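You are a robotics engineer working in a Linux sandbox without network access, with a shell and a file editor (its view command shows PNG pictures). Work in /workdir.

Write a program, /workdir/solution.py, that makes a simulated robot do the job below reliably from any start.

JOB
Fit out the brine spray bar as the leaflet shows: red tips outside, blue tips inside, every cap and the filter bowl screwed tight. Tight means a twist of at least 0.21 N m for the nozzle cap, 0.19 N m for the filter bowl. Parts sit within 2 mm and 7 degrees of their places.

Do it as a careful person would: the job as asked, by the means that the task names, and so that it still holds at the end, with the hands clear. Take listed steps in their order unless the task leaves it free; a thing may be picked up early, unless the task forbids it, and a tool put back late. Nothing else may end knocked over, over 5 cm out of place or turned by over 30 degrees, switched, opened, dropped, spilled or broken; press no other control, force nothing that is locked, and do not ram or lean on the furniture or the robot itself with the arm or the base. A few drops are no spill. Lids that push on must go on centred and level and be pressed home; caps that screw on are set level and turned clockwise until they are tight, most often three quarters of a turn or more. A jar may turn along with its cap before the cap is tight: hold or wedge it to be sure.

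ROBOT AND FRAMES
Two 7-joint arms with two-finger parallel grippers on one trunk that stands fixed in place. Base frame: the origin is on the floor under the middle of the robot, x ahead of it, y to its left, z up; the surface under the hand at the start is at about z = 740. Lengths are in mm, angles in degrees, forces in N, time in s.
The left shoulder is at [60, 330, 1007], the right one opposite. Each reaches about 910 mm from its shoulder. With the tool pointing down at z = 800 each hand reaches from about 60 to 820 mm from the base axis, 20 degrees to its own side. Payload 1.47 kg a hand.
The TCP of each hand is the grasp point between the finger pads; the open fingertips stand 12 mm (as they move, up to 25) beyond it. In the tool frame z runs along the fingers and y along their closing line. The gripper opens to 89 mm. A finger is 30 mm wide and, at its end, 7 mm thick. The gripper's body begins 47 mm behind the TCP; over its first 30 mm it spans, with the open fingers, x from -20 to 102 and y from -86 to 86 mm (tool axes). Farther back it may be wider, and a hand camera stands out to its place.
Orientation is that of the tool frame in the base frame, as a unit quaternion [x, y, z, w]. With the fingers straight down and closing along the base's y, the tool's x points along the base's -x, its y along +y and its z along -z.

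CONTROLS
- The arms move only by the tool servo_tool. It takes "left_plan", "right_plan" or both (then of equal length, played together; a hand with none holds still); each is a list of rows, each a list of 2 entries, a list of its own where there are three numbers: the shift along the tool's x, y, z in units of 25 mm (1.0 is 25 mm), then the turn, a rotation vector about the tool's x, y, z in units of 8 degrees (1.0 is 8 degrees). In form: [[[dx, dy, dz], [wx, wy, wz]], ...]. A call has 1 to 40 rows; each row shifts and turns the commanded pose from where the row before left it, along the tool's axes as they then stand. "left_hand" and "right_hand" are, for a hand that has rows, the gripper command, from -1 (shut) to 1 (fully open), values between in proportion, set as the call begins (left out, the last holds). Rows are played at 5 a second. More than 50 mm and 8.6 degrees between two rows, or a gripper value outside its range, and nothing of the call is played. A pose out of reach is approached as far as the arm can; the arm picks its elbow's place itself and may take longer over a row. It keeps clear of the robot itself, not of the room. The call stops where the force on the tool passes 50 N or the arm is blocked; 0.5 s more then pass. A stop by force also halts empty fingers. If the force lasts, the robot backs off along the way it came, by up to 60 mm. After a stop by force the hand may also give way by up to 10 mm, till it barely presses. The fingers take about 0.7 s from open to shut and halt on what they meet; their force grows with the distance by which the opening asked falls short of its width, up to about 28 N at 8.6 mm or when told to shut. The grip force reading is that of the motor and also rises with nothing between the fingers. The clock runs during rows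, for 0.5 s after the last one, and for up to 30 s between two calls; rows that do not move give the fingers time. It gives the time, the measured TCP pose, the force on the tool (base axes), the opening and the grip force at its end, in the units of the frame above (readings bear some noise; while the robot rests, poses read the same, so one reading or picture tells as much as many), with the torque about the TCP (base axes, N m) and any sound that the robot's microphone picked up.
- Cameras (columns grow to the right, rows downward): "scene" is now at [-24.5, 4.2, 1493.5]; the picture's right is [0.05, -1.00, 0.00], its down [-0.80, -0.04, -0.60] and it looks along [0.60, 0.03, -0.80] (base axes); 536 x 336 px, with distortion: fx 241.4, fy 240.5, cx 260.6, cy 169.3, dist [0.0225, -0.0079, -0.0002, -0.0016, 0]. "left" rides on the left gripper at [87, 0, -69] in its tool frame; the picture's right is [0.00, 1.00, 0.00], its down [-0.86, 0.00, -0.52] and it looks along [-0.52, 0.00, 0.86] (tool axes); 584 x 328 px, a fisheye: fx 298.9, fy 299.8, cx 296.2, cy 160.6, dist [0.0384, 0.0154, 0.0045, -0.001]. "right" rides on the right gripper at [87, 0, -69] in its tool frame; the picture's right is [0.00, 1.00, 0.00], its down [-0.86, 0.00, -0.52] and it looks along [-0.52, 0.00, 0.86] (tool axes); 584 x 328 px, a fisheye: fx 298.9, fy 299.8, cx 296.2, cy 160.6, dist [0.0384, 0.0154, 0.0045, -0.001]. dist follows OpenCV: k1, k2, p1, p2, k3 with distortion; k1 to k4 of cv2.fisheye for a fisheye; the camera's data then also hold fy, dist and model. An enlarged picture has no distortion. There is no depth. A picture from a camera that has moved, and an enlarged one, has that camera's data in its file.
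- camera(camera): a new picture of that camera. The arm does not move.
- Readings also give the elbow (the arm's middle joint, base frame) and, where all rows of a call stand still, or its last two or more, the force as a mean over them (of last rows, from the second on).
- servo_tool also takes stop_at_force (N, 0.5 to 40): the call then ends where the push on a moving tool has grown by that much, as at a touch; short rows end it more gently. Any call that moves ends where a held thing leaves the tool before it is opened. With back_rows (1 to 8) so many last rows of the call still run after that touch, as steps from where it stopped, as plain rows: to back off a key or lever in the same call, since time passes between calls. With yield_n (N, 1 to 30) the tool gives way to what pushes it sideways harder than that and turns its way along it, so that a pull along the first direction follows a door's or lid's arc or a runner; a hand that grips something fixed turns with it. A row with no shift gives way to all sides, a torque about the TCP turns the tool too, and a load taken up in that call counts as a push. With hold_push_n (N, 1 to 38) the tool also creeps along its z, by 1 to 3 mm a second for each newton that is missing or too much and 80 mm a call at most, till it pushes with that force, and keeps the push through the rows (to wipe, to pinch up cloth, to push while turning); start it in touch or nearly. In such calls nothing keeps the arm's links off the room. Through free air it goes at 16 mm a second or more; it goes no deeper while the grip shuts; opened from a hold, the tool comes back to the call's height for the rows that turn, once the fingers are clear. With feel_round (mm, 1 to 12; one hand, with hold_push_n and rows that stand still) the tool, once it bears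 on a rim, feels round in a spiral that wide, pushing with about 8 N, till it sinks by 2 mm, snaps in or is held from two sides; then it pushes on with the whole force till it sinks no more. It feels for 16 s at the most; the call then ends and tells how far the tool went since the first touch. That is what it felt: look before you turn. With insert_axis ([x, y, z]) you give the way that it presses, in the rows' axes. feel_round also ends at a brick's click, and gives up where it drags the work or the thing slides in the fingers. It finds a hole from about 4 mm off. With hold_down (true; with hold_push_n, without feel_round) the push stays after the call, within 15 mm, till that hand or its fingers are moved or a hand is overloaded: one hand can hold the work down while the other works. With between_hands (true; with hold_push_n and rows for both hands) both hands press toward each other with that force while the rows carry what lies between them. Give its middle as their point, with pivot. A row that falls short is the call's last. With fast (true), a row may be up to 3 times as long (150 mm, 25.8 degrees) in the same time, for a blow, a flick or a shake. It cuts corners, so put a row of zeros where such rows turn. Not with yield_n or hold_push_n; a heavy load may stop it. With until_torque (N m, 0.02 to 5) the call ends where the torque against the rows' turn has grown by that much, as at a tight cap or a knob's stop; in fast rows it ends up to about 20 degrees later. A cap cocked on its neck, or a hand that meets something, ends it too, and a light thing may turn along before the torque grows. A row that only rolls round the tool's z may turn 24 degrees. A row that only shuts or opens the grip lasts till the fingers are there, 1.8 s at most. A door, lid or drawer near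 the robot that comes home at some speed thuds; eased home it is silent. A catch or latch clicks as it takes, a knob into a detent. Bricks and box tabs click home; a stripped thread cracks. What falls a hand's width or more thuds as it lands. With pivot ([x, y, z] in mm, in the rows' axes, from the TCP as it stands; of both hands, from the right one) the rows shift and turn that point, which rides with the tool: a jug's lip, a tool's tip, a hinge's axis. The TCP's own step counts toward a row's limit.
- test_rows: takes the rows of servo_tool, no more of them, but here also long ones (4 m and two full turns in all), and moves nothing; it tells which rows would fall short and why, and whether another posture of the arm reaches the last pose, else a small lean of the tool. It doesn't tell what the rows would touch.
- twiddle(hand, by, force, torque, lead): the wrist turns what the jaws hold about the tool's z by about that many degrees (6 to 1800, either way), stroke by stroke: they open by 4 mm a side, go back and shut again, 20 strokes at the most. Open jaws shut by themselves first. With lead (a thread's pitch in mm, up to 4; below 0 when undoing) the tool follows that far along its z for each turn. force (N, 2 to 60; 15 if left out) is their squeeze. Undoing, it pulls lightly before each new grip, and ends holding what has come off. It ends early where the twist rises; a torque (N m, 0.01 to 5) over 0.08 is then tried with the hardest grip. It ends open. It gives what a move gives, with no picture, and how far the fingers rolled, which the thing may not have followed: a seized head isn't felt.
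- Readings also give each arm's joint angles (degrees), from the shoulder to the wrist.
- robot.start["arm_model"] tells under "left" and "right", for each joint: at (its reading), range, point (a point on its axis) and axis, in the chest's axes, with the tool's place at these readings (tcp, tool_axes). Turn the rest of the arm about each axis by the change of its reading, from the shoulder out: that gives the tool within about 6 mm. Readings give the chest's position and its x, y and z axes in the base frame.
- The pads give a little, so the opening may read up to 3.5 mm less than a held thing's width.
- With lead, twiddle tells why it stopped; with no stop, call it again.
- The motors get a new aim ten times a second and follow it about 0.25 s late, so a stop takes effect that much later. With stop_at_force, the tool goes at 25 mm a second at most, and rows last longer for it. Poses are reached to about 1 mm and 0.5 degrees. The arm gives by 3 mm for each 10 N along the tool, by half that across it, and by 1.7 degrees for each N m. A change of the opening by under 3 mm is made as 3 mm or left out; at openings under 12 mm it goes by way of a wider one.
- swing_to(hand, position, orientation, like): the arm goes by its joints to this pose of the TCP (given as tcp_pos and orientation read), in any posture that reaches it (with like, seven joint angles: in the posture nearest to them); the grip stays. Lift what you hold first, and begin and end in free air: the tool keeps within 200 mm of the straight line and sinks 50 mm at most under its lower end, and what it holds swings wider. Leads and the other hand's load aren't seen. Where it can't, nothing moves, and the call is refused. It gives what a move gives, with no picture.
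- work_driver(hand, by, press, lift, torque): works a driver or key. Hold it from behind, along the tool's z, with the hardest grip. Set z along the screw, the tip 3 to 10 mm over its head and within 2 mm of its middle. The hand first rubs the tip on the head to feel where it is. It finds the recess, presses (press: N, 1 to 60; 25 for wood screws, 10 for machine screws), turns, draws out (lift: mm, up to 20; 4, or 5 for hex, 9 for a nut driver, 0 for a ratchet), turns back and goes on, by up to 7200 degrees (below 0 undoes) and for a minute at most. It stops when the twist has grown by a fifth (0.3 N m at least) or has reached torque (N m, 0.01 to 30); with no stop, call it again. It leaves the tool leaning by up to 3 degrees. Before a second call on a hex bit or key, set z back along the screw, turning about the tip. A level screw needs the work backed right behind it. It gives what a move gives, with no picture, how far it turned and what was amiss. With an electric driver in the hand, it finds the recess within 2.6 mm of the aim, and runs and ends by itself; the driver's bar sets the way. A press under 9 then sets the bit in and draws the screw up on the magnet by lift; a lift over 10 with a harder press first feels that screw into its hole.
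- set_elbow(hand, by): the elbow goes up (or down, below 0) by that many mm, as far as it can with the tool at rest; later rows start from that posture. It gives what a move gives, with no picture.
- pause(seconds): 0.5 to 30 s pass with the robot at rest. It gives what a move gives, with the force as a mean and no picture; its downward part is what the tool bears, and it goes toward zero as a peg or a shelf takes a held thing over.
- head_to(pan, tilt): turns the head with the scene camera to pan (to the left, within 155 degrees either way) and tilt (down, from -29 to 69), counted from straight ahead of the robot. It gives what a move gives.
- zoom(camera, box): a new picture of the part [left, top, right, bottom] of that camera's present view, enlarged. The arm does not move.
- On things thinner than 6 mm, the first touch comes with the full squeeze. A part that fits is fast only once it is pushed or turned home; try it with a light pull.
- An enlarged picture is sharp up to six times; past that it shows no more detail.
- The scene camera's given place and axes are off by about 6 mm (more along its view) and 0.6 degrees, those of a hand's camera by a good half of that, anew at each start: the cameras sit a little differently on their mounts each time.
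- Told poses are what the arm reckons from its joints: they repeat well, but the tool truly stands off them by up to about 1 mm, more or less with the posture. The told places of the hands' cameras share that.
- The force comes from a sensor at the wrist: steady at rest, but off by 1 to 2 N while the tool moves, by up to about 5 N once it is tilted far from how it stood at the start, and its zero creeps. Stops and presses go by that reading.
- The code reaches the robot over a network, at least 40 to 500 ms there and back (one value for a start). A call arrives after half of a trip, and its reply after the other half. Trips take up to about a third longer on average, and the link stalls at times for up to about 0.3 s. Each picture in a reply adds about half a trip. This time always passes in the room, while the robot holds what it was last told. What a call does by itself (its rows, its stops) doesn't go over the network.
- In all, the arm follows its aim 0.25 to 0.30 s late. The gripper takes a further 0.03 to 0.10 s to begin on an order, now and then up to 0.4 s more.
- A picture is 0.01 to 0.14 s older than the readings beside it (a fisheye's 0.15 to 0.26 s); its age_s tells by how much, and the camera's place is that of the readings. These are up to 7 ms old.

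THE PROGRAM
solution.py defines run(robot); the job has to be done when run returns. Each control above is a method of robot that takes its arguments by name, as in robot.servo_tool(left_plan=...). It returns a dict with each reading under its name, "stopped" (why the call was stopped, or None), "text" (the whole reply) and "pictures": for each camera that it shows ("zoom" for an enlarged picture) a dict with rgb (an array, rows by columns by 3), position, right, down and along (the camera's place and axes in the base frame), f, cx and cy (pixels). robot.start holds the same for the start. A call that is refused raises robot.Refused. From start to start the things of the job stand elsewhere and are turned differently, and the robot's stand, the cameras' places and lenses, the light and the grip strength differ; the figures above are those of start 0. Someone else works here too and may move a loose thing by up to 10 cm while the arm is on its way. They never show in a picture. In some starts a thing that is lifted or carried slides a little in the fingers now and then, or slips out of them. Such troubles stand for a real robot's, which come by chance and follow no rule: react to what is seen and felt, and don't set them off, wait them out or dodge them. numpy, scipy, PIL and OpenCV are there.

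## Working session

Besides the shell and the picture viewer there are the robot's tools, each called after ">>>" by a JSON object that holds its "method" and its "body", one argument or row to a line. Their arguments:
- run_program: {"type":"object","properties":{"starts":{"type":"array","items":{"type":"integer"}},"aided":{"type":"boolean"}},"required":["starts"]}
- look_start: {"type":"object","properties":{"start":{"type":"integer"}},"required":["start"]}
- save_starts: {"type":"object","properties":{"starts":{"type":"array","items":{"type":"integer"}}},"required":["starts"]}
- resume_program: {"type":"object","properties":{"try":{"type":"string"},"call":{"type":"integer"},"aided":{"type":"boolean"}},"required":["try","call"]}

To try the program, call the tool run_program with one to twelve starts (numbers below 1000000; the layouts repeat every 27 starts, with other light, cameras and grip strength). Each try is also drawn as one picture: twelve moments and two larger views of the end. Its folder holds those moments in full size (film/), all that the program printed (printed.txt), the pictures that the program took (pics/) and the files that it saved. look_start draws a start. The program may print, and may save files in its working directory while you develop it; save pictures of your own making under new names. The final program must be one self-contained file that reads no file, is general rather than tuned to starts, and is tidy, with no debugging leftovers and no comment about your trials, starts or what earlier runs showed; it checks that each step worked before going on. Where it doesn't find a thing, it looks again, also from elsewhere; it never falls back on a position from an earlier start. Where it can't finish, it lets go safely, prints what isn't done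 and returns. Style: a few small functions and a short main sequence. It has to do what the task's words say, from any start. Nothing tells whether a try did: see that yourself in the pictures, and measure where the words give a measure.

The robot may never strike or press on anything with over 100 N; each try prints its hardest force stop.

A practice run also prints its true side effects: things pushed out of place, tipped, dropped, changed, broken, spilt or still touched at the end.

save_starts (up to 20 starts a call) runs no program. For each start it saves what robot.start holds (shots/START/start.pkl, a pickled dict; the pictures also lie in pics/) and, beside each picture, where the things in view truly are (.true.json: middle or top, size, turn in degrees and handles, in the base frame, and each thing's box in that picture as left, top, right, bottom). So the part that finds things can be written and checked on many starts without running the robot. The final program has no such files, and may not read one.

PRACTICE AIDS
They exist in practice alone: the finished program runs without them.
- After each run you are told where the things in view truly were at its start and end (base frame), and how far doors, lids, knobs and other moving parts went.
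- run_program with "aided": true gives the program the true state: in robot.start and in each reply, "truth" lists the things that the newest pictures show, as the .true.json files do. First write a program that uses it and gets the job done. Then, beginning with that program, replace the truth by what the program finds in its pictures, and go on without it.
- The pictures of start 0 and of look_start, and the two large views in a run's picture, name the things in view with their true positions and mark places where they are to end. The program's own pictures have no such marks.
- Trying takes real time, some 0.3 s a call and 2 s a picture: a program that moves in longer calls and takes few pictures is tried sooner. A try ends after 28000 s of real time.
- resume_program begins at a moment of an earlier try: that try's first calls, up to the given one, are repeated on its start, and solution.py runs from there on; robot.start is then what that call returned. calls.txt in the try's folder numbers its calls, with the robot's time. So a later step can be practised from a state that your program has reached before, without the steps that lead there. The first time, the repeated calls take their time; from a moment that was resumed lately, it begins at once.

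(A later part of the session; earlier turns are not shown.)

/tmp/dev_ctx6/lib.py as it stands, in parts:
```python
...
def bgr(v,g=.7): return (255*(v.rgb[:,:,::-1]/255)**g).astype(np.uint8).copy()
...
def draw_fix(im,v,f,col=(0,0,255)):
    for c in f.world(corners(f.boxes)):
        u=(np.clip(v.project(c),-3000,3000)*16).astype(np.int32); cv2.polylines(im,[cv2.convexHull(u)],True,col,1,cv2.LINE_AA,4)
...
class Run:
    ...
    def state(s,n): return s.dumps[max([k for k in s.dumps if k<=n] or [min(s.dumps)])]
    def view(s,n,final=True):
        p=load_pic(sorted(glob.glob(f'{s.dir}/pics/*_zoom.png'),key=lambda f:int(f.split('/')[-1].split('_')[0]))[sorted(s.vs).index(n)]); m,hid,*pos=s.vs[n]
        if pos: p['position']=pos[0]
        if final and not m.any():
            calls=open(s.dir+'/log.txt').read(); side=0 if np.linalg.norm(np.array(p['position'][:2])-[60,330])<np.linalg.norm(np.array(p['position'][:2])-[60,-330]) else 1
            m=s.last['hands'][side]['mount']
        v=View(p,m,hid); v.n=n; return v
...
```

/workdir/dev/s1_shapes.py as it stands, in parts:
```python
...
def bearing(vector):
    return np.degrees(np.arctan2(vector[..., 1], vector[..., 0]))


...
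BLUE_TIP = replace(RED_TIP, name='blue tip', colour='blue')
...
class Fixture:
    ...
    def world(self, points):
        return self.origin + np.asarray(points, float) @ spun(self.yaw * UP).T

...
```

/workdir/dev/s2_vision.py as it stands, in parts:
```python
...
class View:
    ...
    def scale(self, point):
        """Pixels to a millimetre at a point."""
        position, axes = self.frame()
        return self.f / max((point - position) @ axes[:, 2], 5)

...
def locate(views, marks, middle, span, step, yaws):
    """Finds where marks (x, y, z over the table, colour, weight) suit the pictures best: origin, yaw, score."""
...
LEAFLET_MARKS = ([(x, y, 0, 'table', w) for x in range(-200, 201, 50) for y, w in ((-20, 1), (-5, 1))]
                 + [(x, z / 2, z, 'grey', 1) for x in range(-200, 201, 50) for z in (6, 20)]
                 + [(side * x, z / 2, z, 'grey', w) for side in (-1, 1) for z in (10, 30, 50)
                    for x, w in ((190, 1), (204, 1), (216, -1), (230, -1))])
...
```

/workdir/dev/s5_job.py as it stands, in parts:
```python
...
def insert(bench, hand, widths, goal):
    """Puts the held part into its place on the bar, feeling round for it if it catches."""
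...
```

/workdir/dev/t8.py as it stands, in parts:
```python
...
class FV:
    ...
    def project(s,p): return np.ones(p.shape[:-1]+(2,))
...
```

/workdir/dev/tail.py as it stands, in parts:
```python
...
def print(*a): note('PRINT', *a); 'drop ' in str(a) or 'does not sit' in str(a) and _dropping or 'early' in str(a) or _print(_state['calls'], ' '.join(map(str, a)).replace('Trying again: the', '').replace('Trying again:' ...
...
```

>>> {"method": "run_program", "body": {
  "starts": [8,10,11,15,17,18]
}}

```text
start 8: the program ran to its end; ended at 1749 s after 1113 calls; force stops 0; side effects: none; picture: runs/030_start8/film.png
truly, at the start (base frame, mm): tip strainer middle [513.0, 43.0, 754.0], turned -92.0 degrees; red spray tip middle [690.0, -317.0, 749.0], turned 18.0 degrees; tip strainer middle [820.0, 146.0, 754.0], turned 4.0 degrees; blue spray tip middle [579.0, -413.0, 749.0], turned -12.0 degrees; tip strainer middle [532.0, 168.0, 754.0], turned -146.0 degrees; blue spray tip middle [771.0, -77.0, 749.0], turned 64.0 degrees; tip strainer middle [645.0, -28.0, 754.0], turned 22.0 degrees; red spray tip middle [758.0, -408.0, 749.0], turned -155.0 degrees; filter screen middle [579.0, -51.0, 770.0], turned 134.0 degrees; nozzle cap middle [607.0, 346.0, 748.0], turned -158.0 degrees; nozzle cap middle [552.0, 321.0, 748.0], turned -169.0 degrees; nozzle cap middle [646.0, -157.0, 748.0], turned 142.0 degrees; nozzle cap middle [747.0, -292.0, 748.0], turned -93.0 degrees; filter bowl middle [528.0, -144.0, 765.0], turned 162.0 degrees; strainer block middle [590.0, 120.0, 749.0], turned -90.0 degrees
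truly, at the end (base frame, mm): tip strainer middle [700.0, -55.0, 802.0], turned -168.0 degrees; red spray tip middle [690.0, -317.0, 749.0], turned 18.0 degrees; tip strainer middle [811.0, 171.0, 746.0], turned 17.0 degrees; blue spray tip middle [579.0, -413.0, 749.0], turned -12.0 degrees; tip strainer middle [700.0, 24.0, 802.0], turned -98.0 degrees; blue spray tip middle [771.0, -77.0, 749.0], turned 64.0 degrees; tip strainer middle [700.0, -135.0, 802.0], turned 33.0 degrees; red spray tip middle [758.0, -408.0, 749.0], turned -155.0 degrees; filter screen middle [579.0, -51.0, 770.0], turned 134.0 degrees; nozzle cap middle [607.0, 346.0, 748.0], turned -158.0 degrees; nozzle cap middle [552.0, 321.0, 748.0], turned -169.0 degrees; nozzle cap middle [646.0, -157.0, 748.0], turned 142.0 degrees; nozzle cap middle [747.0, -292.0, 748.0], turned -93.0 degrees; filter bowl middle [528.0, -144.0, 765.0], turned 162.0 degrees
107  left hand did not get to where it was sent.
188  left hand did not get to where it was sent.
264  left hand did not get to where it was sent.
529  strainer is no longer where it was.
610  strainer is no longer where it was.
683  left hand did not get to where it was sent.
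755  left hand did not get to where it was sent.
790  left hand did not get to where it was sent.
861  left hand did not get to where it was sent.
889  left hand did not get to where it was sent.
912  left hand did not get to where it was sent.
939  left hand did not get to where it was sent.
1011  left hand did not get to where it was sent.
1083  left hand did not get to where it was sent.
1109  left hand did not get to where it was sent.
1109 Stopped: the left hand did not get to where it was sent. Not

start 10: the program ran to its end; ended at 1695 s after 752 calls; force stops 0; side effects: none; picture: runs/030_start10/film.png
truly, at the start (base frame, mm): tip strainer middle [432.0, 383.0, 754.0], turned 149.0 degrees; red spray tip middle [329.0, -226.0, 749.0], turned 4.0 degrees; tip strainer middle [529.0, 67.0, 754.0], turned -33.0 degrees; blue spray tip middle [413.0, -101.0, 749.0], turned 13.0 degrees; tip strainer middle [541.0, 261.0, 754.0], turned -149.0 degrees; blue spray tip middle [320.0, -80.0, 749.0], turned 48.0 degrees; tip strainer middle [521.0, 322.0, 754.0], turned -92.0 degrees; red spray tip middle [450.0, -345.0, 749.0], turned -37.0 degrees; filter screen middle [526.0, -18.0, 770.0], turned -65.0 degrees; nozzle cap middle [239.0, 163.0, 748.0], turned -50.0 degrees; nozzle cap middle [233.0, 383.0, 748.0], turned 156.0 degrees; nozzle cap middle [384.0, -48.0, 748.0], turned 0.0 degrees; nozzle cap middle [533.0, -334.0, 748.0], turned 24.0 degrees; filter bowl middle [320.0, 62.0, 765.0], turned -3.0 degrees; strainer block middle [340.0, 220.0, 749.0], turned -90.0 degrees; leaflet middle [688.0, 1.0, 873.0], turned -83.0 degrees
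truly, at the end (base frame, mm): tip strainer middle [450.0, 125.0, 802.0], turned 145.0 degrees; red spray tip middle [329.0, -226.0, 749.0], turned 4.0 degrees; tip strainer middle [479.0, -26.0, 746.0], turned -116.0 degrees; blue spray tip middle [413.0, -101.0, 749.0], turned 13.0 degrees; tip strainer middle [450.0, -35.0, 802.0], turned -148.0 degrees; blue spray tip middle [320.0, -80.0, 749.0], turned 48.0 degrees; tip strainer middle [449.0, 45.0, 802.0], turned 13.0 degrees; red spray tip middle [450.0, -345.0, 749.0], turned -37.0 degrees; filter screen middle [542.0, 419.0, 752.0], turned -20.0 degrees; nozzle cap middle [239.0, 163.0, 748.0], turned -50.0 degrees; nozzle cap middle [233.0, 383.0, 748.0], turned 156.0 degrees; nozzle cap middle [384.0, -48.0, 748.0], turned 0.0 degrees; nozzle cap middle [533.0, -334.0, 748.0], turned 24.0 degrees; filter bowl middle [320.0, 62.0, 765.0], turned -3.0 degrees
406  strainer is no longer where it was.
484  strainer is no longer where it was.
512  strainer is no longer where it was.
557  strainer is no longer where it was.
614  no strainer was found.
654  strainer is no longer where it was.
686  strainer is no longer where it was.
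715  strainer is no longer where it was.
748  strainer is no longer where it was.
748 Stopped: the strainer is no longer where it was. Not done: s

start 11: the program ran to its end; ended at 3174 s after 1536 calls; force stops 0; side effects: none; picture: runs/030_start11/film.png
truly, at the start (base frame, mm): tip strainer middle [633.0, 267.0, 754.0], turned -168.0 degrees; red spray tip middle [650.0, 168.0, 749.0], turned -37.0 degrees; tip strainer middle [492.0, 154.0, 754.0], turned 160.0 degrees; blue spray tip middle [378.0, 21.0, 749.0], turned -159.0 degrees; tip strainer middle [380.0, -28.0, 754.0], turned 175.0 degrees; blue spray tip middle [388.0, -133.0, 749.0], turned -45.0 degrees; tip strainer middle [614.0, -199.0, 754.0], turned -14.0 degrees; red spray tip middle [322.0, 8.0, 749.0], turned -24.0 degrees; filter screen middle [616.0, 24.0, 770.0], turned 54.0 degrees; nozzle cap middle [547.0, 235.0, 748.0], turned 17.0 degrees; nozzle cap middle [367.0, 215.0, 748.0], turned -20.0 degrees; nozzle cap middle [481.0, -154.0, 748.0], turned -114.0 degrees; nozzle cap middle [499.0, -98.0, 748.0], turned -177.0 degrees; filter bowl middle [384.0, 343.0, 765.0], turned -72.0 degrees; strainer block middle [440.0, 170.0, 749.0], turned -90.0 degrees; leaflet middle [759.0, -78.0, 873.0], turned -92.0 degrees
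truly, at the end (base frame, mm): tip strainer middle [550.0, 75.0, 802.0], turned 176.0 degrees; red spray tip middle [550.0, 75.0, 825.0], turned -177.0 degrees; tip strainer middle [550.0, -85.0, 802.0], turned -118.0 degrees; blue spray tip middle [550.0, -5.0, 825.0], turned -175.0 degrees; tip strainer middle [550.0, -5.0, 802.0], turned -168.0 degrees; blue spray tip middle [550.0, -85.0, 824.0], turned -103.0 degrees; tip strainer middle [550.0, -165.0, 802.0], turned -67.0 degrees; red spray tip middle [550.0, -165.0, 825.0], turned -30.0 degrees; filter screen middle [550.0, 170.0, 822.0], turned 52.0 degrees; nozzle cap middle [550.0, 75.0, 814.0], turned 141.0 degrees; nozzle cap middle [550.0, -165.0, 814.0], turned 53.0 degrees; nozzle cap middle [550.0, -85.0, 814.0], turned -28.0 degrees; nozzle cap middle [550.0, -5.0, 814.0], turned 42.0 degrees; filter bowl middle [550.0, 170.0, 826.0], turned 133.0 degrees
206  strainer is not between the fingers.
264  strainer is not between the fingers.
298  fingers did not shut on the strainer.
528  red tip slipped out of the fingers.
1011  cap is no longer where it was.
1041  cap is no longer where it was.

start 15: the program ran to its end; ended at 3663 s after 1725 calls; force stops 0; side effects: none; picture: runs/030_start15/film.png
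truly, at the start (base frame, mm): tip strainer middle [573.0, 309.0, 754.0], turned 135.0 degrees; red spray tip middle [545.0, -2.0, 749.0], turned -113.0 degrees; tip strainer middle [510.0, -126.0, 754.0], turned 51.0 degrees; blue spray tip middle [422.0, 108.0, 749.0], turned -82.0 degrees; tip strainer middle [645.0, -53.0, 754.0], turned -139.0 degrees; blue spray tip middle [676.0, -102.0, 749.0], turned -86.0 degrees; tip strainer middle [365.0, 148.0, 754.0], turned 178.0 degrees; red spray tip middle [491.0, -70.0, 749.0], turned -85.0 degrees; filter screen middle [377.0, 307.0, 770.0], turned -45.0 degrees; nozzle cap middle [567.0, 202.0, 748.0], turned 17.0 degrees; nozzle cap middle [672.0, -5.0, 748.0], turned -164.0 degrees; nozzle cap middle [376.0, -256.0, 748.0], turned 98.0 degrees; nozzle cap middle [380.0, -79.0, 748.0], turned -2.0 degrees; filter bowl middle [674.0, 159.0, 765.0], turned -17.0 degrees; strainer block middle [490.0, 120.0, 749.0], turned -90.0 degrees; leaflet middle [837.0, -19.0, 873.0], turned -92.0 degrees
truly, at the end (base frame, mm): tip strainer middle [600.0, 25.0, 802.0], turned 134.0 degrees; red spray tip middle [600.0, 25.0, 825.0], turned 94.0 degrees; tip strainer middle [600.0, -215.0, 802.0], turned -105.0 degrees; blue spray tip middle [534.0, 14.0, 747.0], turned -39.0 degrees; tip strainer middle [600.0, -55.0, 802.0], turned -155.0 degrees; blue spray tip middle [600.0, -135.0, 825.0], turned 107.0 degrees; tip strainer middle [600.0, -135.0, 802.0], turned -87.0 degrees; red spray tip middle [600.0, -215.0, 824.0], turned -97.0 degrees; filter screen middle [600.0, 120.0, 822.0], turned -121.0 degrees; nozzle cap middle [600.0, 25.0, 814.0], turned 172.0 degrees; nozzle cap middle [600.0, -215.0, 814.0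], turned 11.0 degrees; nozzle cap middle [600.0, -135.0, 814.0], turned -69.0 degrees; nozzle cap middle [600.0, -55.0, 814.0], turned -80.0 degrees; filter bowl middle [600.0, 120.0, 826.0], turned 122.0 degrees
626 re is no room to set the blue tip down.
1147  cap does not go into its place.
1244  cap does not go into its place.
1603  no filter bowl was found.

start 17: the program ran to its end; ended at 2725 s after 1495 calls; force stops 0; side effects: none; picture: runs/030_start17/film.png
truly, at the start (base frame, mm): tip strainer middle [438.0, -27.0, 754.0], turned 107.0 degrees; red spray tip middle [516.0, -349.0, 749.0], turned -118.0 degrees; tip strainer middle [385.0, -91.0, 754.0], turned -56.0 degrees; blue spray tip middle [646.0, -179.0, 749.0], turned 146.0 degrees; tip strainer middle [350.0, 85.0, 754.0], turned 43.0 degrees; blue spray tip middle [443.0, -92.0, 749.0], turned 19.0 degrees; tip strainer middle [504.0, 114.0, 754.0], turned 109.0 degrees; red spray tip middle [422.0, -348.0, 749.0], turned -86.0 degrees; filter screen middle [428.0, -141.0, 770.0], turned -13.0 degrees; nozzle cap middle [367.0, 153.0, 748.0], turned -165.0 degrees; nozzle cap middle [358.0, 288.0, 748.0], turned 179.0 degrees; nozzle cap middle [324.0, -157.0, 748.0], turned -124.0 degrees; nozzle cap middle [520.0, -62.0, 748.0], turned -69.0 degrees; filter bowl middle [312.0, -32.0, 765.0], turned -22.0 degrees; strainer block middle [440.0, 70.0, 749.0], turned -90.0 degrees; leaflet middle [786.0, -198.0, 873.0], turned -94.0 degrees
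truly, at the end (base frame, mm): tip strainer middle [550.0, -106.0, 802.0], turned 7.0 degrees; red spray tip middle [550.0, -26.0, 825.0], turned -126.0 degrees; tip strainer middle [550.0, -266.0, 802.0], turned -155.0 degrees; blue spray tip middle [550.0, -105.0, 825.0], turned 135.0 degrees; tip strainer middle [551.0, -185.0, 802.0], turned 32.0 degrees; blue spray tip middle [550.0, -185.0, 825.0], turned 64.0 degrees; tip strainer middle [550.0, -25.0, 802.0], turned 98.0 degrees; red spray tip middle [550.0, -265.0, 825.0], turned -68.0 degrees; filter screen middle [428.0, -141.0, 770.0], turned -13.0 degrees; nozzle cap middle [373.0, -287.0, 756.0], turned -1.0 degrees; nozzle cap middle [550.0, -25.0, 814.0], turned -18.0 degrees; nozzle cap middle [550.0, -185.0, 814.0], turned 46.0 degrees; nozzle cap middle [550.0, -105.0, 814.0], turned 67.0 degrees; filter bowl middle [315.0, -26.0, 766.0], turned -101.0 degrees
608  fingers met something on the way to the blue tip.
976 re is no room to set the cap down.
1068 re is no room to set the cap down.
1184  cap does not go into its place.
1275 re is no room to set the cap down.
1347 re is no room to set the cap down.
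1438 re is no room to set the cap down.
1491 Stopped: the part does not come to rest as it is put down. N

start 18: the program ran to its end; ended at 4394 s after 2332 calls; force stops 0; side effects: none; picture: runs/030_start18/film.png
truly, at the start (base frame, mm): tip strainer middle [478.0, 207.0, 754.0], turned 179.0 degrees; red spray tip middle [485.0, -308.0, 749.0], turned -83.0 degrees; tip strainer middle [560.0, 117.0, 754.0], turned 70.0 degrees; blue spray tip middle [457.0, -157.0, 749.0], turned 94.0 degrees; tip strainer middle [598.0, 217.0, 754.0], turned -133.0 degrees; blue spray tip middle [531.0, -89.0, 749.0], turned 50.0 degrees; tip strainer middle [491.0, -58.0, 754.0], turned 108.0 degrees; red spray tip middle [404.0, -215.0, 749.0], turned 7.0 degrees; filter screen middle [569.0, -180.0, 770.0], turned 126.0 degrees; nozzle cap middle [675.0, 270.0, 748.0], turned -59.0 degrees; nozzle cap middle [664.0, 79.0, 748.0], turned -21.0 degrees; nozzle cap middle [477.0, -107.0, 748.0], turned 50.0 degrees; nozzle cap middle [526.0, -369.0, 748.0], turned 64.0 degrees; filter bowl middle [375.0, 5.0, 765.0], turned 82.0 degrees; strainer block middle [490.0, 70.0, 749.0], turned -90.0 degrees; leaflet middle [850.0, -99.0, 873.0], turned -93.0 degrees
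truly, at the end (base frame, mm): tip strainer middle [599.0, -185.0, 802.0], turned 6.0 degrees; red spray tip middle [600.0, -25.0, 825.0], turned -91.0 degrees; tip strainer middle [600.0, -105.0, 802.0], turned 59.0 degrees; blue spray tip middle [600.0, -185.0, 825.0], turned 113.0 degrees; tip strainer middle [600.0, -25.0, 802.0], turned -126.0 degrees; blue spray tip middle [600.0, -105.0, 825.0], turned 35.0 degrees; tip strainer middle [600.0, -265.0, 802.0], turned 50.0 degrees; red spray tip middle [600.0, -265.0, 825.0], turned 57.0 degrees; filter screen middle [599.0, 70.0, 822.0], turned -10.0 degrees; nozzle cap middle [600.0, -25.0, 814.0], turned 115.0 degrees; nozzle cap middle [600.0, -105.0, 814.0], turned 132.0 degrees; nozzle cap middle [600.0, -185.0, 814.0], turned 173.0 degrees; nozzle cap middle [600.0, -265.0, 814.0], turned 90.0 degrees; filter bowl middle [338.0, 112.0, 765.0], turned -88.0 degrees
295  cap is not between the fingers.
766  left hand did not get to where it was sent.
989  left hand did not get to where it was sent.
994  left hand did not get to where it was sent.
1105  cap does not go into its place.
1222  cap does not go into its place.
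1320  cap does not go into its place.
1362  cap slipped out of the fingers.
1542  fingers met something on the way to the filter screen.
1547  left hand did not get to where it was sent.
1586  filter screen slipped out of the fingers.
1731  no filter bowl was found.
1795  no filter bowl was found.
1859  no filter bowl was found.
1923  no filter bowl was found.
1987  no filter bowl was found.
2054  no filter bowl was found.
2120  no filter bowl was found.
2126  left hand did not get to where it was sent.
2193  no filter bowl was found.
2260  no filter bowl was found.
2328  no filter bowl was found.
2328 Stopped: no filter bowl was found. Not done: filter bowl
```

```bash
cd /workdir; grep -E "GO from" runs/030_start8/log.txt runs/030_start18/log.txt | sed 's/  */ /g; s/\[ /[/g; s/time_s.*//; s/runs.030_start//; s/log.txt://; s/F\[.*Tz[^ ]*//' | cut -c1-230; W=210 dev/lg 030_start8 95 110 "detect|place_fix"
```

```text
8/ 107 248 GO from [646.3 50.6 1069.9 30. -0.3 -0.1] to [699.5 25.3 1069.9 210. 1.4 -0.1] at [642.1 52.4 1069.2 135. 0.8 0.1] w14.8  q[0.4, 102.8, -19.6] e1165 
8/ 188 437 GO from [819.7 145.5 1054.1 180. 0.1 29.9] to [699.7 -55.4 1050. 88.9 0. 0. ] at [702.3 39.5 1051.9 124.1 0.2 11.9] w26.5  q[-6.4, 94.2, -30.6] e1123 
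8/ 264 541 GO from [739.2 195.9 1052.4 290.6 0. -15. ] to [804. 171.4 1051.9 170. 0. 12. ] at [706.9 200.6 1051. 262.3 0.2 -8.4] w0.0  q[7.6, 105.5, 92.8] e1125 
8/ 683 1095 GO from [738. 199.9 1052.4 289.2 0. -15. ] to [795.9 181.9 1051.9 140. 0. 12. ] at [703.2 205.5 1051.2 257.2 0.2 -9.1] w0.0  q[-2.2, 102.5, 89.3] e1147 
8/ 755 1186 GO from [737. 197.7 1052.4 288.4 0. -15. ] to [795.7 182.2 1051.9 140. 0. 12. ] at [708.2 203. 1051.1 264. -0. -10.6] w0.0  q[10.0, 103.7, 93.6] e1134 
8/ 790 1253 GO from [260.5 591.7 1048.7 142.5 0. 0. ] to [809.5 184.4 1051.2 283.8 0. -15. ] at [726.9 246.8 1050.7 275.2 0.2 -14.3] w46.8  q[9.6, 100.8, 100.9] e1133 
8/ 861 1339 GO from [737.6 199.2 1052.4 289.1 0. -14.9] to [795.8 182.4 1051.9 140. 0. 12. ] at [711.8 203. 1051.7 267.6 -0. -11. ] w0.0  q[8.0, 102.2, 97.5] e1138 
8/ 889 1395 GO from [258.3 589.5 1050. 232.6 0. 0. ] to [807.1 187.6 1051.2 288.3 0. -15. ] at [740.5 237.8 1050.2 286.1 0.4 -14.2] w47.3  q[6.8, 96.0, 112.4] e1138 
8/ 912 1447 GO from [261.6 592.7 1050. 352.2 0. 0. ] to [804.1 184.5 1051.2 282.9 0. -15. ] at [737.1 210.6 1050. 284. 0.1 -14.9] w46.8  q[8.3, 98.4, 112.6] e1123 
8/ 939 1507 GO from [261. 591.7 1050.4 142.7 -0.2 0. ] to [804.1 184.5 1051.2 282.9 0. -15. ] at [720. 272.6 1050.6 269.8 0.4 -13.5] w46.8  q[0.6, 98.9, 95.3] e1153 
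8/1011 1594 GO from [736.5 199.6 1052.5 287.6 0. -14.8] to [795.9 182.2 1051.9 140. 0. 12. ] at [704.5 204.7 1051.5 258. 0.3 -9.4] w0.0  q[0.1, 104.6, 89.5] e1134 
8/1083 1683 GO from [735.1 201.9 1053.1 285.8 0.1 -15. ] to [795.9 182.4 1051.9 140. 0. 12. ] at [703.6 206.3 1052.2 256.4 0.4 -9.7] w0.0  q[1.0, 103.5, 87.8] e1142 
8/1109 1738 GO from [261. 591.7 1050. 352.5 0. 0. ] to [804.3 184.1 1051.2 287.5 0. -15. ] at [743.1 221.6 1049.4 289.6 0.2 -14.4] w47.3  q[11.2, 95.2, 116.3] e1136 
18/ 766 1368 GO from [663.7 78. 882.5 219.9 0. -0. ] to [612.5 -79.7 882.5 202.8 0. -0.1] at [643.3 -0.8 882.6 211.6 0.1 -0.1] w32.0  q[-79.6, 97.3, 87.6] e1072 
18/ 989 1804 GO from [600.1 191.7 1050.4 75.6 0. 0. ] to [599.8 11.7 1050. 59.5 0. 0. ] at [600.7 22.6 1050.8 60.3 -0. 0.2] w0.0  q[-61.3, 106.7, -66.6] e1163 
18/ 994 1811 GO from [600.1 191.7 1050. 75.8 0. 0. ] to [599.8 11.7 1050. 59.5 0. 0. ] at [600.8 22.4 1050.9 60.4 -0.2 0.3] w0.0  q[-61.1, 106.3, -66.2] e1164 
18/1362 2445 GO from [395.4 -445.1 811.3 39.9 0.1 -30.2] to [426.4 -270.3 809.9 70. 0. 48. ] at [425.6 -269.5 817.5 70.1 -0.1 16.7] w0.0  q[-19.8, 48.9, 140.5] e1297 
18/1547 2810 GO from [600.1 191.7 1050. 165.6 -0.1 0. ] to [599.8 11.7 1050. 149.5 0. 0. ] at [601.3 21.9 1050. 150.3 0.2 0.1] w0.0  q[-61.0, 106.3, 23.5] e1163 
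18/1586 2886 GO from [685.1 268.6 812.8 342.2 0. -39.9] to [547.2 250.7 809.2 290. -0. 50.2] at [584.2 254.1 820.1 304.2 0.2 -3.5] w0.0  q[-18.3, 41.9, 144.1] e1253 
18/2126 3973 GO from [600.1 191.7 1050. 305.6 0. 0. ] to [599.8 11.7 1050. 289.5 0. 0. ] at [602.7 23.1 1049.5 290.8 0. -0.3] w0.0  q[-64.9, 108.0, 164.8] e1157 
 96 226 refine V96 <strainer [532.48, 167.34, 754.0] t0.0 b29 s0.90> -> <strainer [533.13, 167.98, 754.03] t0.1 b42 s0.99> 
 96 226 refine V96 <strainer [533.13, 167.98, 754.03] t0.1 b42 s0.99> -> <strainer [532.73, 167.75, 754.56] t0.1 b49 s0.99> 
 100 231 settle [533.1 168. 785.1 30. 0. 0. ] -> None at [532.6 168.2 784.7 30. 0.1 -0. ] w26.5 F[0.3, -0.1, -0.1] Tz0.01 q[-11.9, 37.5, -122.7] e1258 
 101 233 grip 0 -> None w14.8 gf27.9 
 103 237 > insert left (27, 15) Goal[[699.6 24.6] 95 0.0]
 106 243 refine V106 <strainer [645.79, 51.21, 1038.44] t0.6 b106 s0.99> -> <strainer [645.81, 51.15, 1038.44] t1.9 b116 s0.95> 
 106 243 examine_load -> None <strainer [-0.17, -0.06, 30.87] t178.6 b94 s0.95>[-0.002, 0.024, -1.0] 
 107 248 GO from [646.3 50.6 1069.9 30. -0.3 -0.1] to [699.5 25.3 1069.9 210. 1.4 -0.1] at [642.1 52.4 1069.2 135. 0.8 0.1] w14.8 F[0.2, 0.3, -0.1] Tz0.0 q[0.4, 102.8, -19.6] e1165 time_s: 247.7 left_tcp_pos: [
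 107 248 ! insert Trouble('the left hand did not get to where it was sent')
 107 248 PRINT Trying again: the left hand did not get to where it was sent.
 107 248 > put_away left
```

```bash
cd /workdir; grep -n "fit blue\|fit cap" runs/030_start15/log.txt; W=210 dev/lg 030_start15 560 800 "detect|place_fix|grip|take_stock|look_at|refine V.* t0.0 b.* s0.9|elbow" | cut -c1-200 | head -70
```

```text
 573 1157 choose_grasp <blue tip [692.23, -162.3, 749.0] t0.0 b-106 s0.60> 255 -> (G[right [692.2 -162.3 772. 309.7 0. 0. ] rel295 (27, 12) held[0. 0. 23.] c3], Goal[[599.4 -134.7] 255 0.0]) (2.0s)
 578 1174 choose_grasp <blue tip [688.98, -161.41, 746.7] t96.0 b150 s0.92> 255 -> (G[right [690.3 -162.2 770.6 149.5 0. 20. ] rel135 (27, 12) held[-9.6 -0. 22. ] c40], Goal[[478.3 -399.9] None 90]) (
 578 1174 > take G[right [690.3 -162.2 770.6 149.5 0. 20. ] rel135 (27, 12) held[-9.6 -0. 22. ] c40]
 584 1194 refine V584 <blue tip [688.98, -161.41, 746.7] t96.0 b150 s0.92> -> <blue tip [688.48, -160.97, 746.69] t96.0 b150 s0.93> 
 584 1194 refine V584 <blue tip [688.48, -160.97, 746.69] t96.0 b150 s0.93> -> <blue tip [688.22, -160.81, 745.87] t96.0 b150 s0.92> 
 588 1199 settle [689.8 -161.7 770.6 149.5 0. 20. ] -> None at [689.2 -162.1 770.6 149.5 -0.1 20. ] w27.4 F[-2.2, 0.0, -0.1] Tz0.03 q[-9.8, 29.8, 59.4] e1188 
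 591 1204 > set_down right (27, 12) Goal[[478.3 -399.9] None 90]
 594 1209 refine V594 <blue tip [478.52, -399.63, 865.08] t76.1 b110 s0.93> -> <blue tip [478.78, -400.0, 865.08] t76.1 b110 s0.99> 
 594 1209 examine_load -> None <blue tip [-9.38, -0.12, 22.62] t104.0 b180 s0.99>[-0.97, 0.0, -0.241] 
 597 1215 feel [481.4 -408.8 777.7 110. 0. 0. ] -> False at [481.7 -409.3 777.8 110.2 0.3 0. ] w14.4 F[-1.9, -0.1, 0.0] Tz-0.02 q[12.0, 31.0, 50.4] e1280 
 598 1217 stopped: in row 7 (right hand): the force on the tool changed by as much as 
 598 1217 feel [481.4 -408.8 767.7 110. 0. 0. ] -> True at [482.1 -408.9 772.1 110.2 0.2 -0. ] w14.4 F[-1.9, 0.0, 0.2] Tz-0.01 q[13.0, 30.2, 49.8] e1278 
 604 1224 choose_grasp <blue tip [478.52, -398.71, 746.7] t96.0 b110 s0.92> 255 -> (G[right [472.6 -382.8 767.6 110.4 0. 64. ] rel118 (27, 12) held[-11.4 -0. 24.4] c15], Goal[[599.4 -134.7] 255 0.0]) 
 609 1232 choose_grasp <blue tip [478.96, -399.68, 746.7] t96.0 b-71 s0.90> 255 -> (G[right [484.5 -415.7 767.6 289. 0. 64. ] rel300 (27, 12) held[-11.4 0. 24.4] c16], Goal[[599.4 -134.7] 255 0.0]) (1
 609 1232 > take G[right [484.5 -415.7 767.6 289. 0. 64. ] rel300 (27, 12) held[-11.4 0. 24.4] c16]
 615 1252 refine V615 <blue tip [478.96, -399.68, 746.7] t96.0 b-71 s0.90> -> <blue tip [479.06, -399.7, 746.7] t96.0 b-70 s0.33> 
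 615 1252 likeness -> 0.76 
 615 1252 refine V615 <blue tip [479.06, -399.7, 746.7] t96.0 b-70 s0.33> -> <blue tip [479.05, -399.66, 746.57] t96.0 b-70 s0.33> 
 619 1258 settle [484.6 -415.7 767.6 289. 0. 64. ] -> None at [484.6 -416.6 767.2 289.1 -0. 64. ] w27.4 F[-1.4, -0.5, 0.0] Tz-0.28 q[-16.2, 87.5, -117.7] e1043 
 622 1263 > insert right (27, 12) Goal[[599.4 -134.7] 255 0.0]
 626 1271 refine V626 <blue tip [599.88, -134.03, 868.99] t0.3 b143 s0.33> -> <blue tip [599.75, -133.85, 868.87] t0.3 b142 s0.35> 
 626 1271 examine_load -> None <blue tip [-11.15, -0.08, 24.33] t140.0 b180 s0.62>[-0.643, 0.001, -0.766] 
 626 1271 ! insert Trouble('there is no room to set the blue tip down')
 626 1271 PRINT Trying again: there is no room to set the blue tip down.
 626 1271 > put_away right
 630 1292 stopped: in row 9 (right hand): the force on the tool changed by as much as 
 650 1335 choose_grasp <blue tip [480.68, -375.08, 749.0] t0.0 b137 s0.67> 255 -> (G[right [480.7 -375.1 772. 169.7 0. 0. ] rel176 (27, 12) held[0. 0. 23.] c2], Goal[[599.4 -134.7] 255 0.0]) 
 654 1344 choose_grasp <blue tip [486.66, -377.08, 749.0] t180.0 b31 s0.85> 255 -> (G[right [497.7 -379.1 772.4 169.7 0. -36. ] rel176 (27, 15) held[4.7 -0. 25.6] c28], Goal[[698.3 -401.1] None 90]) (
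 654 1344 > take G[right [497.7 -379.1 772.4 169.7 0. -36. ] rel176 (27, 15) held[4.7 -0. 25.6] c28]
 660 1359 refine V660 <blue tip [486.66, -377.08, 749.0] t180.0 b31 s0.85> -> <blue tip [485.79, -376.63, 748.97] t180.0 b3 s0.91> 
 660 1359 refine V660 <blue tip [485.79, -376.63, 748.97] t180.0 b3 s0.91> -> <blue tip [485.18, -376.53, 748.77] t180.0 b0 s0.91> 
 664 1364 settle [496.8 -378.6 772.4 169.7 0. -36. ] -> None at [497.1 -379.3 772.4 169.9 0. -36. ] w27.4 F[-1.4, -0.5, -0.1] Tz-0.07 q[-20.9, 84.8, 18.9] e1179 
 667 1369 > set_down right (27, 15) Goal[[698.3 -401.1] None 90]
 671 1377 refine V671 <blue tip [698.34, -401.47, 789.66] t119.9 b-110 s0.91> -> <blue tip [698.57, -401.33, 789.57] t119.9 b-110 s0.96> 
 671 1377 examine_load -> None <blue tip [4.18, -0.17, 25.76] t36.1 b0 s0.96>[0.589, 0.002, 0.808] 
 675 1384 feel [703. -387.6 776.6 70. 0. 24. ] -> False at [703. -387.4 777.3 69.9 -0.1 24. ] w14.8 F[-2.0, -0.3, -0.3] Tz0.11 q[-46.1, 77.5, 131.6] e1118 
 676 1386 stopped: in row 7 (right hand): the force on the tool changed by as much as 
 676 1386 feel [703. -387.6 766.6 70. 0. 24. ] -> True at [703.7 -387.3 770.3 70. -0.2 23.9] w14.8 F[-2.0, -0.2, 0.1] Tz0.1 q[-54.4, 80.7, 134.3] e1106 
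 683 1395 test_rows: right hand would fall short: row 15, 16, 17 (row 15: joint 1 at its end (1 is at the shoulder); short by 9.0 mm and 1.0 degrees; another posture of the arm reaches the last pose)
 684 1395 choose_grasp <blue tip [699.69, -399.81, 746.7] t96.0 b-110 s0.94> 255 -> (G[right [693.6 -416.3 766.3 249.7 0. 64. ] rel257 (27, 12) held[-9.9 0. 24.4] c16], Goal[[599.4 -134.7] 255 0.0]) (
 689 1408 test_rows: right hand would fall short: row 10, 11, 12 (row 10: joint 1 at its end (1 is at the shoulder); short by 9.0 mm and 1.0 degrees; another posture of the arm reaches the last pose)
 690 1408 choose_grasp <blue tip [699.81, -399.87, 746.7] t96.0 b-110 s0.91> 255 -> (G[right [693.7 -416.4 766.3 249.5 0. 64. ] rel257 (27, 12) held[-9.9 0. 24.4] c15], Goal[[599.4 -134.7] 255 0.0]) (
 690 1408 > take G[right [693.7 -416.4 766.3 249.5 0. 64. ] rel257 (27, 12) held[-9.9 0. 24.4] c15]
 696 1423 refine V696 <blue tip [699.81, -399.87, 746.7] t96.0 b-110 s0.91> -> <blue tip [699.49, -399.69, 746.69] t96.0 b-111 s0.71> 
 696 1423 refine V696 <blue tip [699.49, -399.69, 746.69] t96.0 b-111 s0.71> -> <blue tip [699.57, -399.48, 745.81] t96.0 b-111 s0.67> 
 700 1428 settle [693.3 -416.2 766.3 249.5 0. 64. ] -> None at [693.3 -416.1 765.7 249.6 -0. 63.6] w26.3 F[-2.0, 0.2, -0.5] Tz-0.36 q[27.6, 56.0, -118.8] e1079 
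 703 1434 > insert right (27, 12) Goal[[599.4 -134.7] 255 0.0]
 707 1441 refine V707 <blue tip [599.35, -135.18, 869.22] t0.4 b-147 s0.71> -> <blue tip [599.14, -135.13, 869.17] t0.6 b-156 s0.99> 
 707 1441 examine_load -> None <blue tip [-10.05, -0.2, 24.48] t148.1 b-179 s0.99>[-0.529, -0.005, -0.849] 
 710 1447 feel [595.9 -113.5 849.5 280. -0.3 -31.9] -> False at [596. -113.7 849.9 279.8 -0.2 -31.9] w11.8 F[-2.3, 0.2, -0.1] Tz0.16 q[-65.9, 94.3, -38.2] e1161 
 714 1452 settle [595.9 -113.5 845.5 280. -0.3 -31.9] -> None at [595.6 -113.5 845.6 279.8 -0.2 -31.9] w11.8 F[-1.9, -0.1, -0.1] Tz0.15 q[-66.2, 94.0, -37.8] e1160 
 715 1454 feel [595.9 -113.5 838.5 280. -0.3 -31.9] -> False at [596.1 -114. 840.4 279.7 -0.3 -32.1] w11.5 F[-2.6, -2.0, 4.3] Tz0.15 q[-66.7, 93.9, -37.6] e1157 
 718 1458 inspect right blue tip 255 76 -> None 
 718 1458 > fit cap 95
 721 1466 choose_grasp <cap [568.62, 204.61, 748.0] t0.0 b-43 s0.93> 95 -> (G[left [568.6 204.6 767.7 269.7 0. 0. ] rel284 (43, 31) held[0. -0. 19.7] c3], Goal[[600.8 25. ] 95 0.0]) 
 725 1473 choose_grasp <cap [566.89, 202.3, 748.0] t0.0 b112 s0.99> 95 -> (G[left [566.9 202.3 767.7 269.7 0. 0. ] rel284 (43, 31) held[-0. 0. 19.7] c2], Goal[[600.8 25. ] 95 0.0]) 
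 725 1473 > take G[left [566.9 202.3 767.7 269.7 0. 0. ] rel284 (43, 31) held[-0. 0. 19.7] c2]
 731 1487 refine V731 <cap [567.19, 202.13, 748.01] t0.0 b117 s0.83> -> <cap [567.19, 202.37, 748.27] t0.0 b119 s0.81> 
 735 1492 settle [567.2 202.1 767.7 269.7 0. 0. ] -> None at [566.9 202. 767.6 269.8 0.1 -0.1] w43.3 F[0.4, -0.1, -0.8] Tz-0.01 q[5.5, 36.5, 100.1] e1243 
 738 1498 > insert left (43, 31) Goal[[600.8 25. ] 95 0.0]
 741 1502 refine V741 <cap [601.33, 24.57, 863.41] t0.2 b107 s0.83> -> <cap [601.36, 24.33, 863.41] t0.2 b98 s0.95> 
 741 1502 examine_load -> None <cap [-0.15, 0.11, 19.69] t179.9 b151 s0.95>[-0.001, 0.001, -1.0] 
 743 1507 feel [600.7 25.3 854.7 250. 0. -0.1] -> False at [600.7 24.8 854.5 250.2 0. -0.2] w31.8 F[0.3, -0.2, -0.4] Tz-0.01 q[0.9, 58.3, 99.0] e1215 
 747 1511 settle [600.7 25.3 850.7 250. 0. -0.1] -> None at [600.9 25.5 850.4 250.2 0. -0.2] w31.8 F[0.4, -0.2, -0.6] Tz-0.01 q[1.0, 57.6, 98.9] e1215 
 748 1514 feel [600.7 25.3 836.7 250. 0. -0.1] -> False at [600.5 25. 838.5 250.2 0.2 -0.1] w31.8 F[-1.2, 0.4, 2.9] Tz0.0 q[1.0, 55.9, 99.0] e1212 
 751 1518 inspect left cap 95 71 -> None 
 751 1518 > screw cap 95
 755 1527 feel [600.8 25. 828.7 280.6 0. 0. ] -> False at [600.6 25.2 828.4 280.6 -0.1 0.1] w40.0 F[0.4, -0.3, -0.1] Tz-0.01 q[4.8, 55.2, 127.3] e1207 
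 758 1539 move -> False at [600.3 25.2 827.2 20.4 -0.1 -0.3] w31.4 F[1.2, -1.1, -2.1] Tz-0.04 q[-32.9, 60.6, -111.4] e1185 
 762 1559 move -> False at [599.9 24.8 826.7 20.3 -0.1 0. ] w31.4 F[-3.0, -0.2, -0.3] Tz0.02 q[-32.7, 60.6, -111.6] e1184 
```

```bash
cd /workdir; W=230 dev/lg 030_start15 505 573 "detect|place_fix|grip|elbow" | cut -c1-210 | head -48
```

```text
 507 1028 refine V507 <blue tip [421.64, 108.0, 749.0] t0.0 b44 s0.85> -> <blue tip [422.07, 107.38, 749.02] t0.0 b10 s0.95> 
 507 1028 refine V507 <blue tip [422.07, 107.38, 749.02] t0.0 b10 s0.95> -> <blue tip [422.08, 107.66, 749.32] t0.1 b12 s0.99> 
 511 1033 settle [422.1 107.4 772. 269.7 0. 0. ] -> None at [421.9 107.1 772. 269.7 -0.4 -0.1] w26.6 F[0.4, 0.1, -0.5] Tz-0.01 q[-0.8, 29.3, 121.8] e1281 
 514 1038 > insert left (27, 12) Goal[[600.6 -55.1] 175 0.0]
 517 1043 refine V517 <blue tip [601.18, -55.62, 863.52] t0.1 b170 s0.95> -> <blue tip [601.41, -55.19, 863.51] t0.2 b168 s1.00> 
 517 1043 examine_load -> None <blue tip [0.78, 0.15, 22.99] t179.9 b-119 s1.00>[-0.001, -0.002, -1.0] 
 519 1048 feel [600.3 -55.8 857. 260. -0.1 -0.1] -> False at [600.6 -55.9 856.8 260.3 -0.3 -0.4] w11.8 F[0.4, 0.1, -0.6] Tz-0.01 q[-1.5, 65.7, 116.4] e1175 
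 523 1052 settle [600.3 -55.8 853. 260. -0.1 -0.1] -> None at [600.6 -55.6 852.9 260. -0.2 0.1] w11.8 F[0.3, 0.1, -0.4] Tz-0.02 q[-1.7, 65.2, 116.4] e1175 
 524 1054 feel [600.3 -55.8 846. 260. -0.1 -0.1] -> False at [600.6 -56.2 847.9 260. -0.2 -0. ] w11.8 F[0.8, -0.1, 2.2] Tz-0.01 q[-1.8, 64.3, 116.4] e1174 
 527 1058 refine V527 <blue tip [600.55, -55.1, 825.0] t0.0 b0 s0.00> -> <blue tip [600.81, -55.08, 825.03] t0.7 b11 s0.98> 
 527 1058 inspect left blue tip 175 76 -> None 
 527 1058 > fit blue tip 255
 530 1069 choose_grasp <blue tip [676.37, -100.25, 749.0] t0.0 b-31 s0.68> 255 -> (G[right [676.4 -100.2 772. 89.7 0. 0. ] rel69 (27, 12) held[-0. 0. 23.] c3], Goal[[599.4 -134.7] 255 0.0]) (1.8s)
 531 1071 > look_at right [676.4 -100.2 772. 89.7 0. 0. ] <blue tip [676.37, -100.25, 749.0] t0.0 b-31 s0.68>
 533 1076 <look_at -> <blue tip [676.2, -103.26, 749.0] t0.0 b74 s0.80> 
 534 1076 choose_grasp <blue tip [676.2, -103.26, 749.0] t0.0 b74 s0.80> 255 -> (G[right [676.2 -103.3 772. 89.7 0. 0. ] rel69 (27, 12) held[0. 0. 23.] c2], Goal[[599.4 -134.7] 255 0.0]) (1.2s)
 534 1076 > take G[right [676.2 -103.3 772. 89.7 0. 0. ] rel69 (27, 12) held[0. 0. 23.] c2]
 540 1090 refine V540 <blue tip [676.2, -103.26, 749.0] t0.0 b74 s0.80> -> <blue tip [676.42, -102.28, 749.01] t0.0 b23 s1.00> 
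 540 1090 refine V540 <blue tip [676.42, -102.28, 749.01] t0.0 b23 s1.00> -> <blue tip [676.42, -102.34, 749.08] t0.0 b18 s1.00> 
 544 1095 settle [676.4 -102.3 772. 89.7 0. 0. ] -> None at [676.7 -102.1 771.8 89.4 -0.2 0.2] w26.6 F[-2.1, -0.1, 0.5] Tz-0.02 q[-18.1, 55.8, 120.6] e1150 
 547 1100 > insert right (27, 12) Goal[[599.4 -134.7] 255 0.0]
 550 1106 DROP <blue tip [641.43, -125.93, 866.95] t25.1 b85 s1.00> bar [245.2 41.7]
 552 1109 ! insert Trouble('drop blue tip')
 552 1109 PRINT The blue tip left the fingers early; looking whether it fell into its place.
 553 1109 refine V553 <blue tip [599.35, -134.68, 825.0] t0.0 b0 s0.00> -> <blue tip [599.29, -134.72, 825.69] t12.8 b-29 s0.27> 
 556 1118 refine V556 <blue tip [599.35, -134.68, 825.0] t0.0 b0 s0.00> -> <blue tip [598.91, -134.69, 828.09] t8.0 b43 s0.22> 
 556 1118 refine V556 <blue tip [599.35, -134.68, 825.0] t0.0 b0 s0.00> -> <blue tip [595.2, -161.77, 780.28] t21.0 b-94 s0.00> 
 556 1118 ! inspect Trouble('the blue tip does not sit in its place')
 556 1118 PRINT Trying again: the blue tip does not sit in its place.
 556 1118 > take_stock 
 572 1157 <take_stock -> None 
 573 1157 choose_grasp <blue tip [692.23, -162.3, 749.0] t0.0 b-106 s0.60> 255 -> (G[right [692.2 -162.3 772. 309.7 0. 0. ] rel295 (27, 12) held[0. 0. 23.] c3], Goal[[599.4 -134.7] 255 0.0]) (2.0s)
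```

```bash
cd /workdir; export OMP_NUM_THREADS=1; cat > /tmp/a.py <<'E'
import sys; sys.path.insert(0,'dev')
from t8 import *
r=Run('030_start15')
for n,s in r.dumps.items():
    if 500<n<1000: print(n,[(p.middle[:2].round().tolist(),round(p.tilt)) for p in s['loose'] if p.kind is BLUE_TIP])
ims=[]
for n in sorted(r.vs):
    if 527<=n<=900:
        v=r.view(n); u=v.project(np.array([600.5,-55,825.])); 
        if (u>0).all() and (u<np.array(v.value.shape[::-1])).all():
            k=v.scale(np.array([600.5,-55,825.])); h=int(30*k); im=cv2.getRectSubPix(bgr(v),(2*h,2*h),tuple(map(float,u))); im=cv2.resize(im,(140,140)); cv2.putText(im,str(n),(2,14),0,.5,(0,0,255),2); ims.append(im)
ims+= [ims[0]*0]*(-len(ims)%8)
cv2.imwrite('v/a.png',np.vstack([np.hstack(ims[i:i+8]) for i in range(0,len(ims),8)]))
E
rm -f v/a.png; python3 /tmp/a.py
```

```text
501 [([676.0, -100.0], 0), ([422.0, 108.0], 0)]
527 [([676.0, -100.0], 0)]
530 [([676.0, -100.0], 0)]
534 [([676.0, -103.0], 0)]
573 [([692.0, -162.0], 0)]
578 [([689.0, -161.0], 96)]
604 [([479.0, -399.0], 96)]
609 [([479.0, -400.0], 96)]
650 [([481.0, -375.0], 0)]
654 [([487.0, -377.0], 180)]
684 [([700.0, -400.0], 96)]
690 [([700.0, -400.0], 96)]
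718 []
721 []
725 []
781 []
782 []
787 []
823 [([531.0, 12.0], 0)]
827 [([531.0, 12.0], 0)]
884 [([531.0, 12.0], 0)]
885 [([531.0, 12.0], 0)]
890 [([531.0, 12.0], 0)]
919 [([531.0, 12.0], 0)]
923 [([531.0, 12.0], 0)]
952 [([531.0, 12.0], 0)]
956 [([531.0, 12.0], 0)]
```

View /workdir/v/a.png

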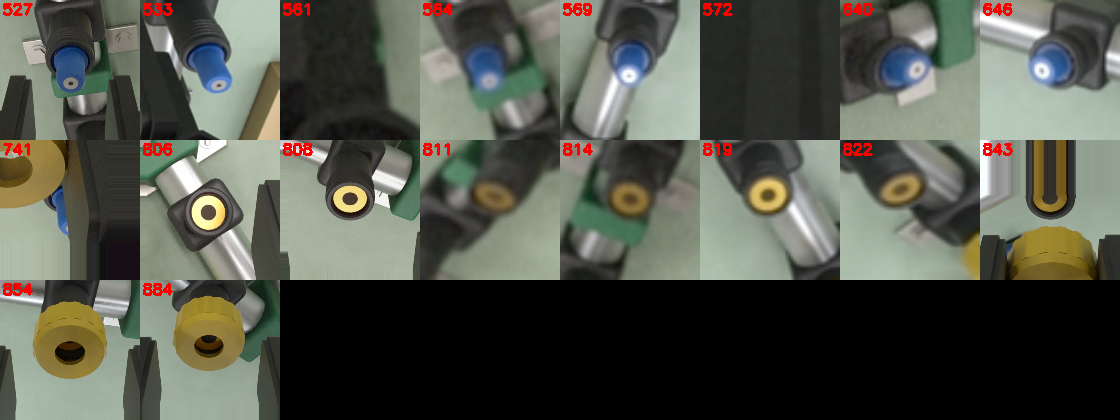

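```bash
cd /workdir; export OMP_NUM_THREADS=1; grep DROP runs/030_start15/log.txt | sed -n 5,6p; grep -E "place_fixture" runs/030_start8/log.txt | head -9; grep -E "place_fixture" runs/026_start8/log.txt | head -5;  cat > /tmp/a.py <<'E'
import sys; sys.path.insert(0,'dev')
from t8 import *
r=Run('030_start8'); s=r.state(100); print(s['views'], s['leaflet'] and (s['leaflet'].origin,s['leaflet'].yaw), s['bar'].origin)
vs=[r.view(n) for n in s['views'][-4:]]; middle=s['bar'].world([150,0,0])
o,y,sc=locate(vs,LEAFLET_MARKS,middle,450,5,bearing(middle)-90+np.arange(-60,61,3)); print(o,y,sc); print(locate(vs,LEAFLET_MARKS,o,20,1.5,y+np.arange(-3,3.1,.5)))
ims=[]
for v in vs:
    im=bgr(v); im[v.blind>0]//=2
    if s['leaflet']: draw_fix(im,v,s['leaflet'])
    ims.append(cv2.resize(im,(584,456)))
cv2.imwrite('v/a.png',np.vstack([np.hstack(ims[:2]),np.hstack(ims[2:])]))
E
rm -f v/a.png; python3 /tmp/a.py
```

```text
 803   1662     DROP <cap [612.3, -55.48, 868.61] t45.2 b57 s0.67> bar [174.9  12.2]
1035   2185     DROP <cap [475.02, -391.16, 795.51] t72.9 b109 s0.79> bar [ 511.2 -123.3]
  18     47     place_fixture  -> F[[699.5 117.6] 269.5]  
  34     84     place_fixture  -> F[[ 843.2 -125.9] -102.2]  
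  34     84     place_fixture  -> F[[589.7 119.6] 90.0]  
  84    197     place_fixture  -> F[[ 841.2 -124.7] -102.0]  
  84    197     place_fixture  -> F[[589.7 120.8] 90.0]  
 128    313     place_fixture  -> None  
 128    313     place_fixture  -> F[[591.7 120.8] 90.0]  
 203    472     place_fixture  -> F[[ 841.7 -124.2] -102.0]  
 203    472     place_fixture  -> F[[588.2 117.8] 90.0]  
  18     45     place_fixture  -> F[[701.  117.6] 269.5]  
  34     80     place_fixture  -> F[[ 842.7 -125.9] -102.2]  
  34     80     place_fixture  -> F[[589.7 119.6] 90.0]  
  84    186     place_fixture  -> F[[ 843.  -124.4] -102.0]  
  84    186     place_fixture  -> F[[591.  121.1] 90.0]  
[23, 26, 31, 34] (array([ 841.16, -124.7 ,  740.  ]), np.float64(-102.01217032244313)) [699.56 119.3  740.  ]
[ 839.66 -130.7   740.  ] -101.51217032244313 0.7969126
(array([ 841.16, -124.7 ,  740.  ]), np.float64(-101.51217032244313), np.float32(0.8914711))
```

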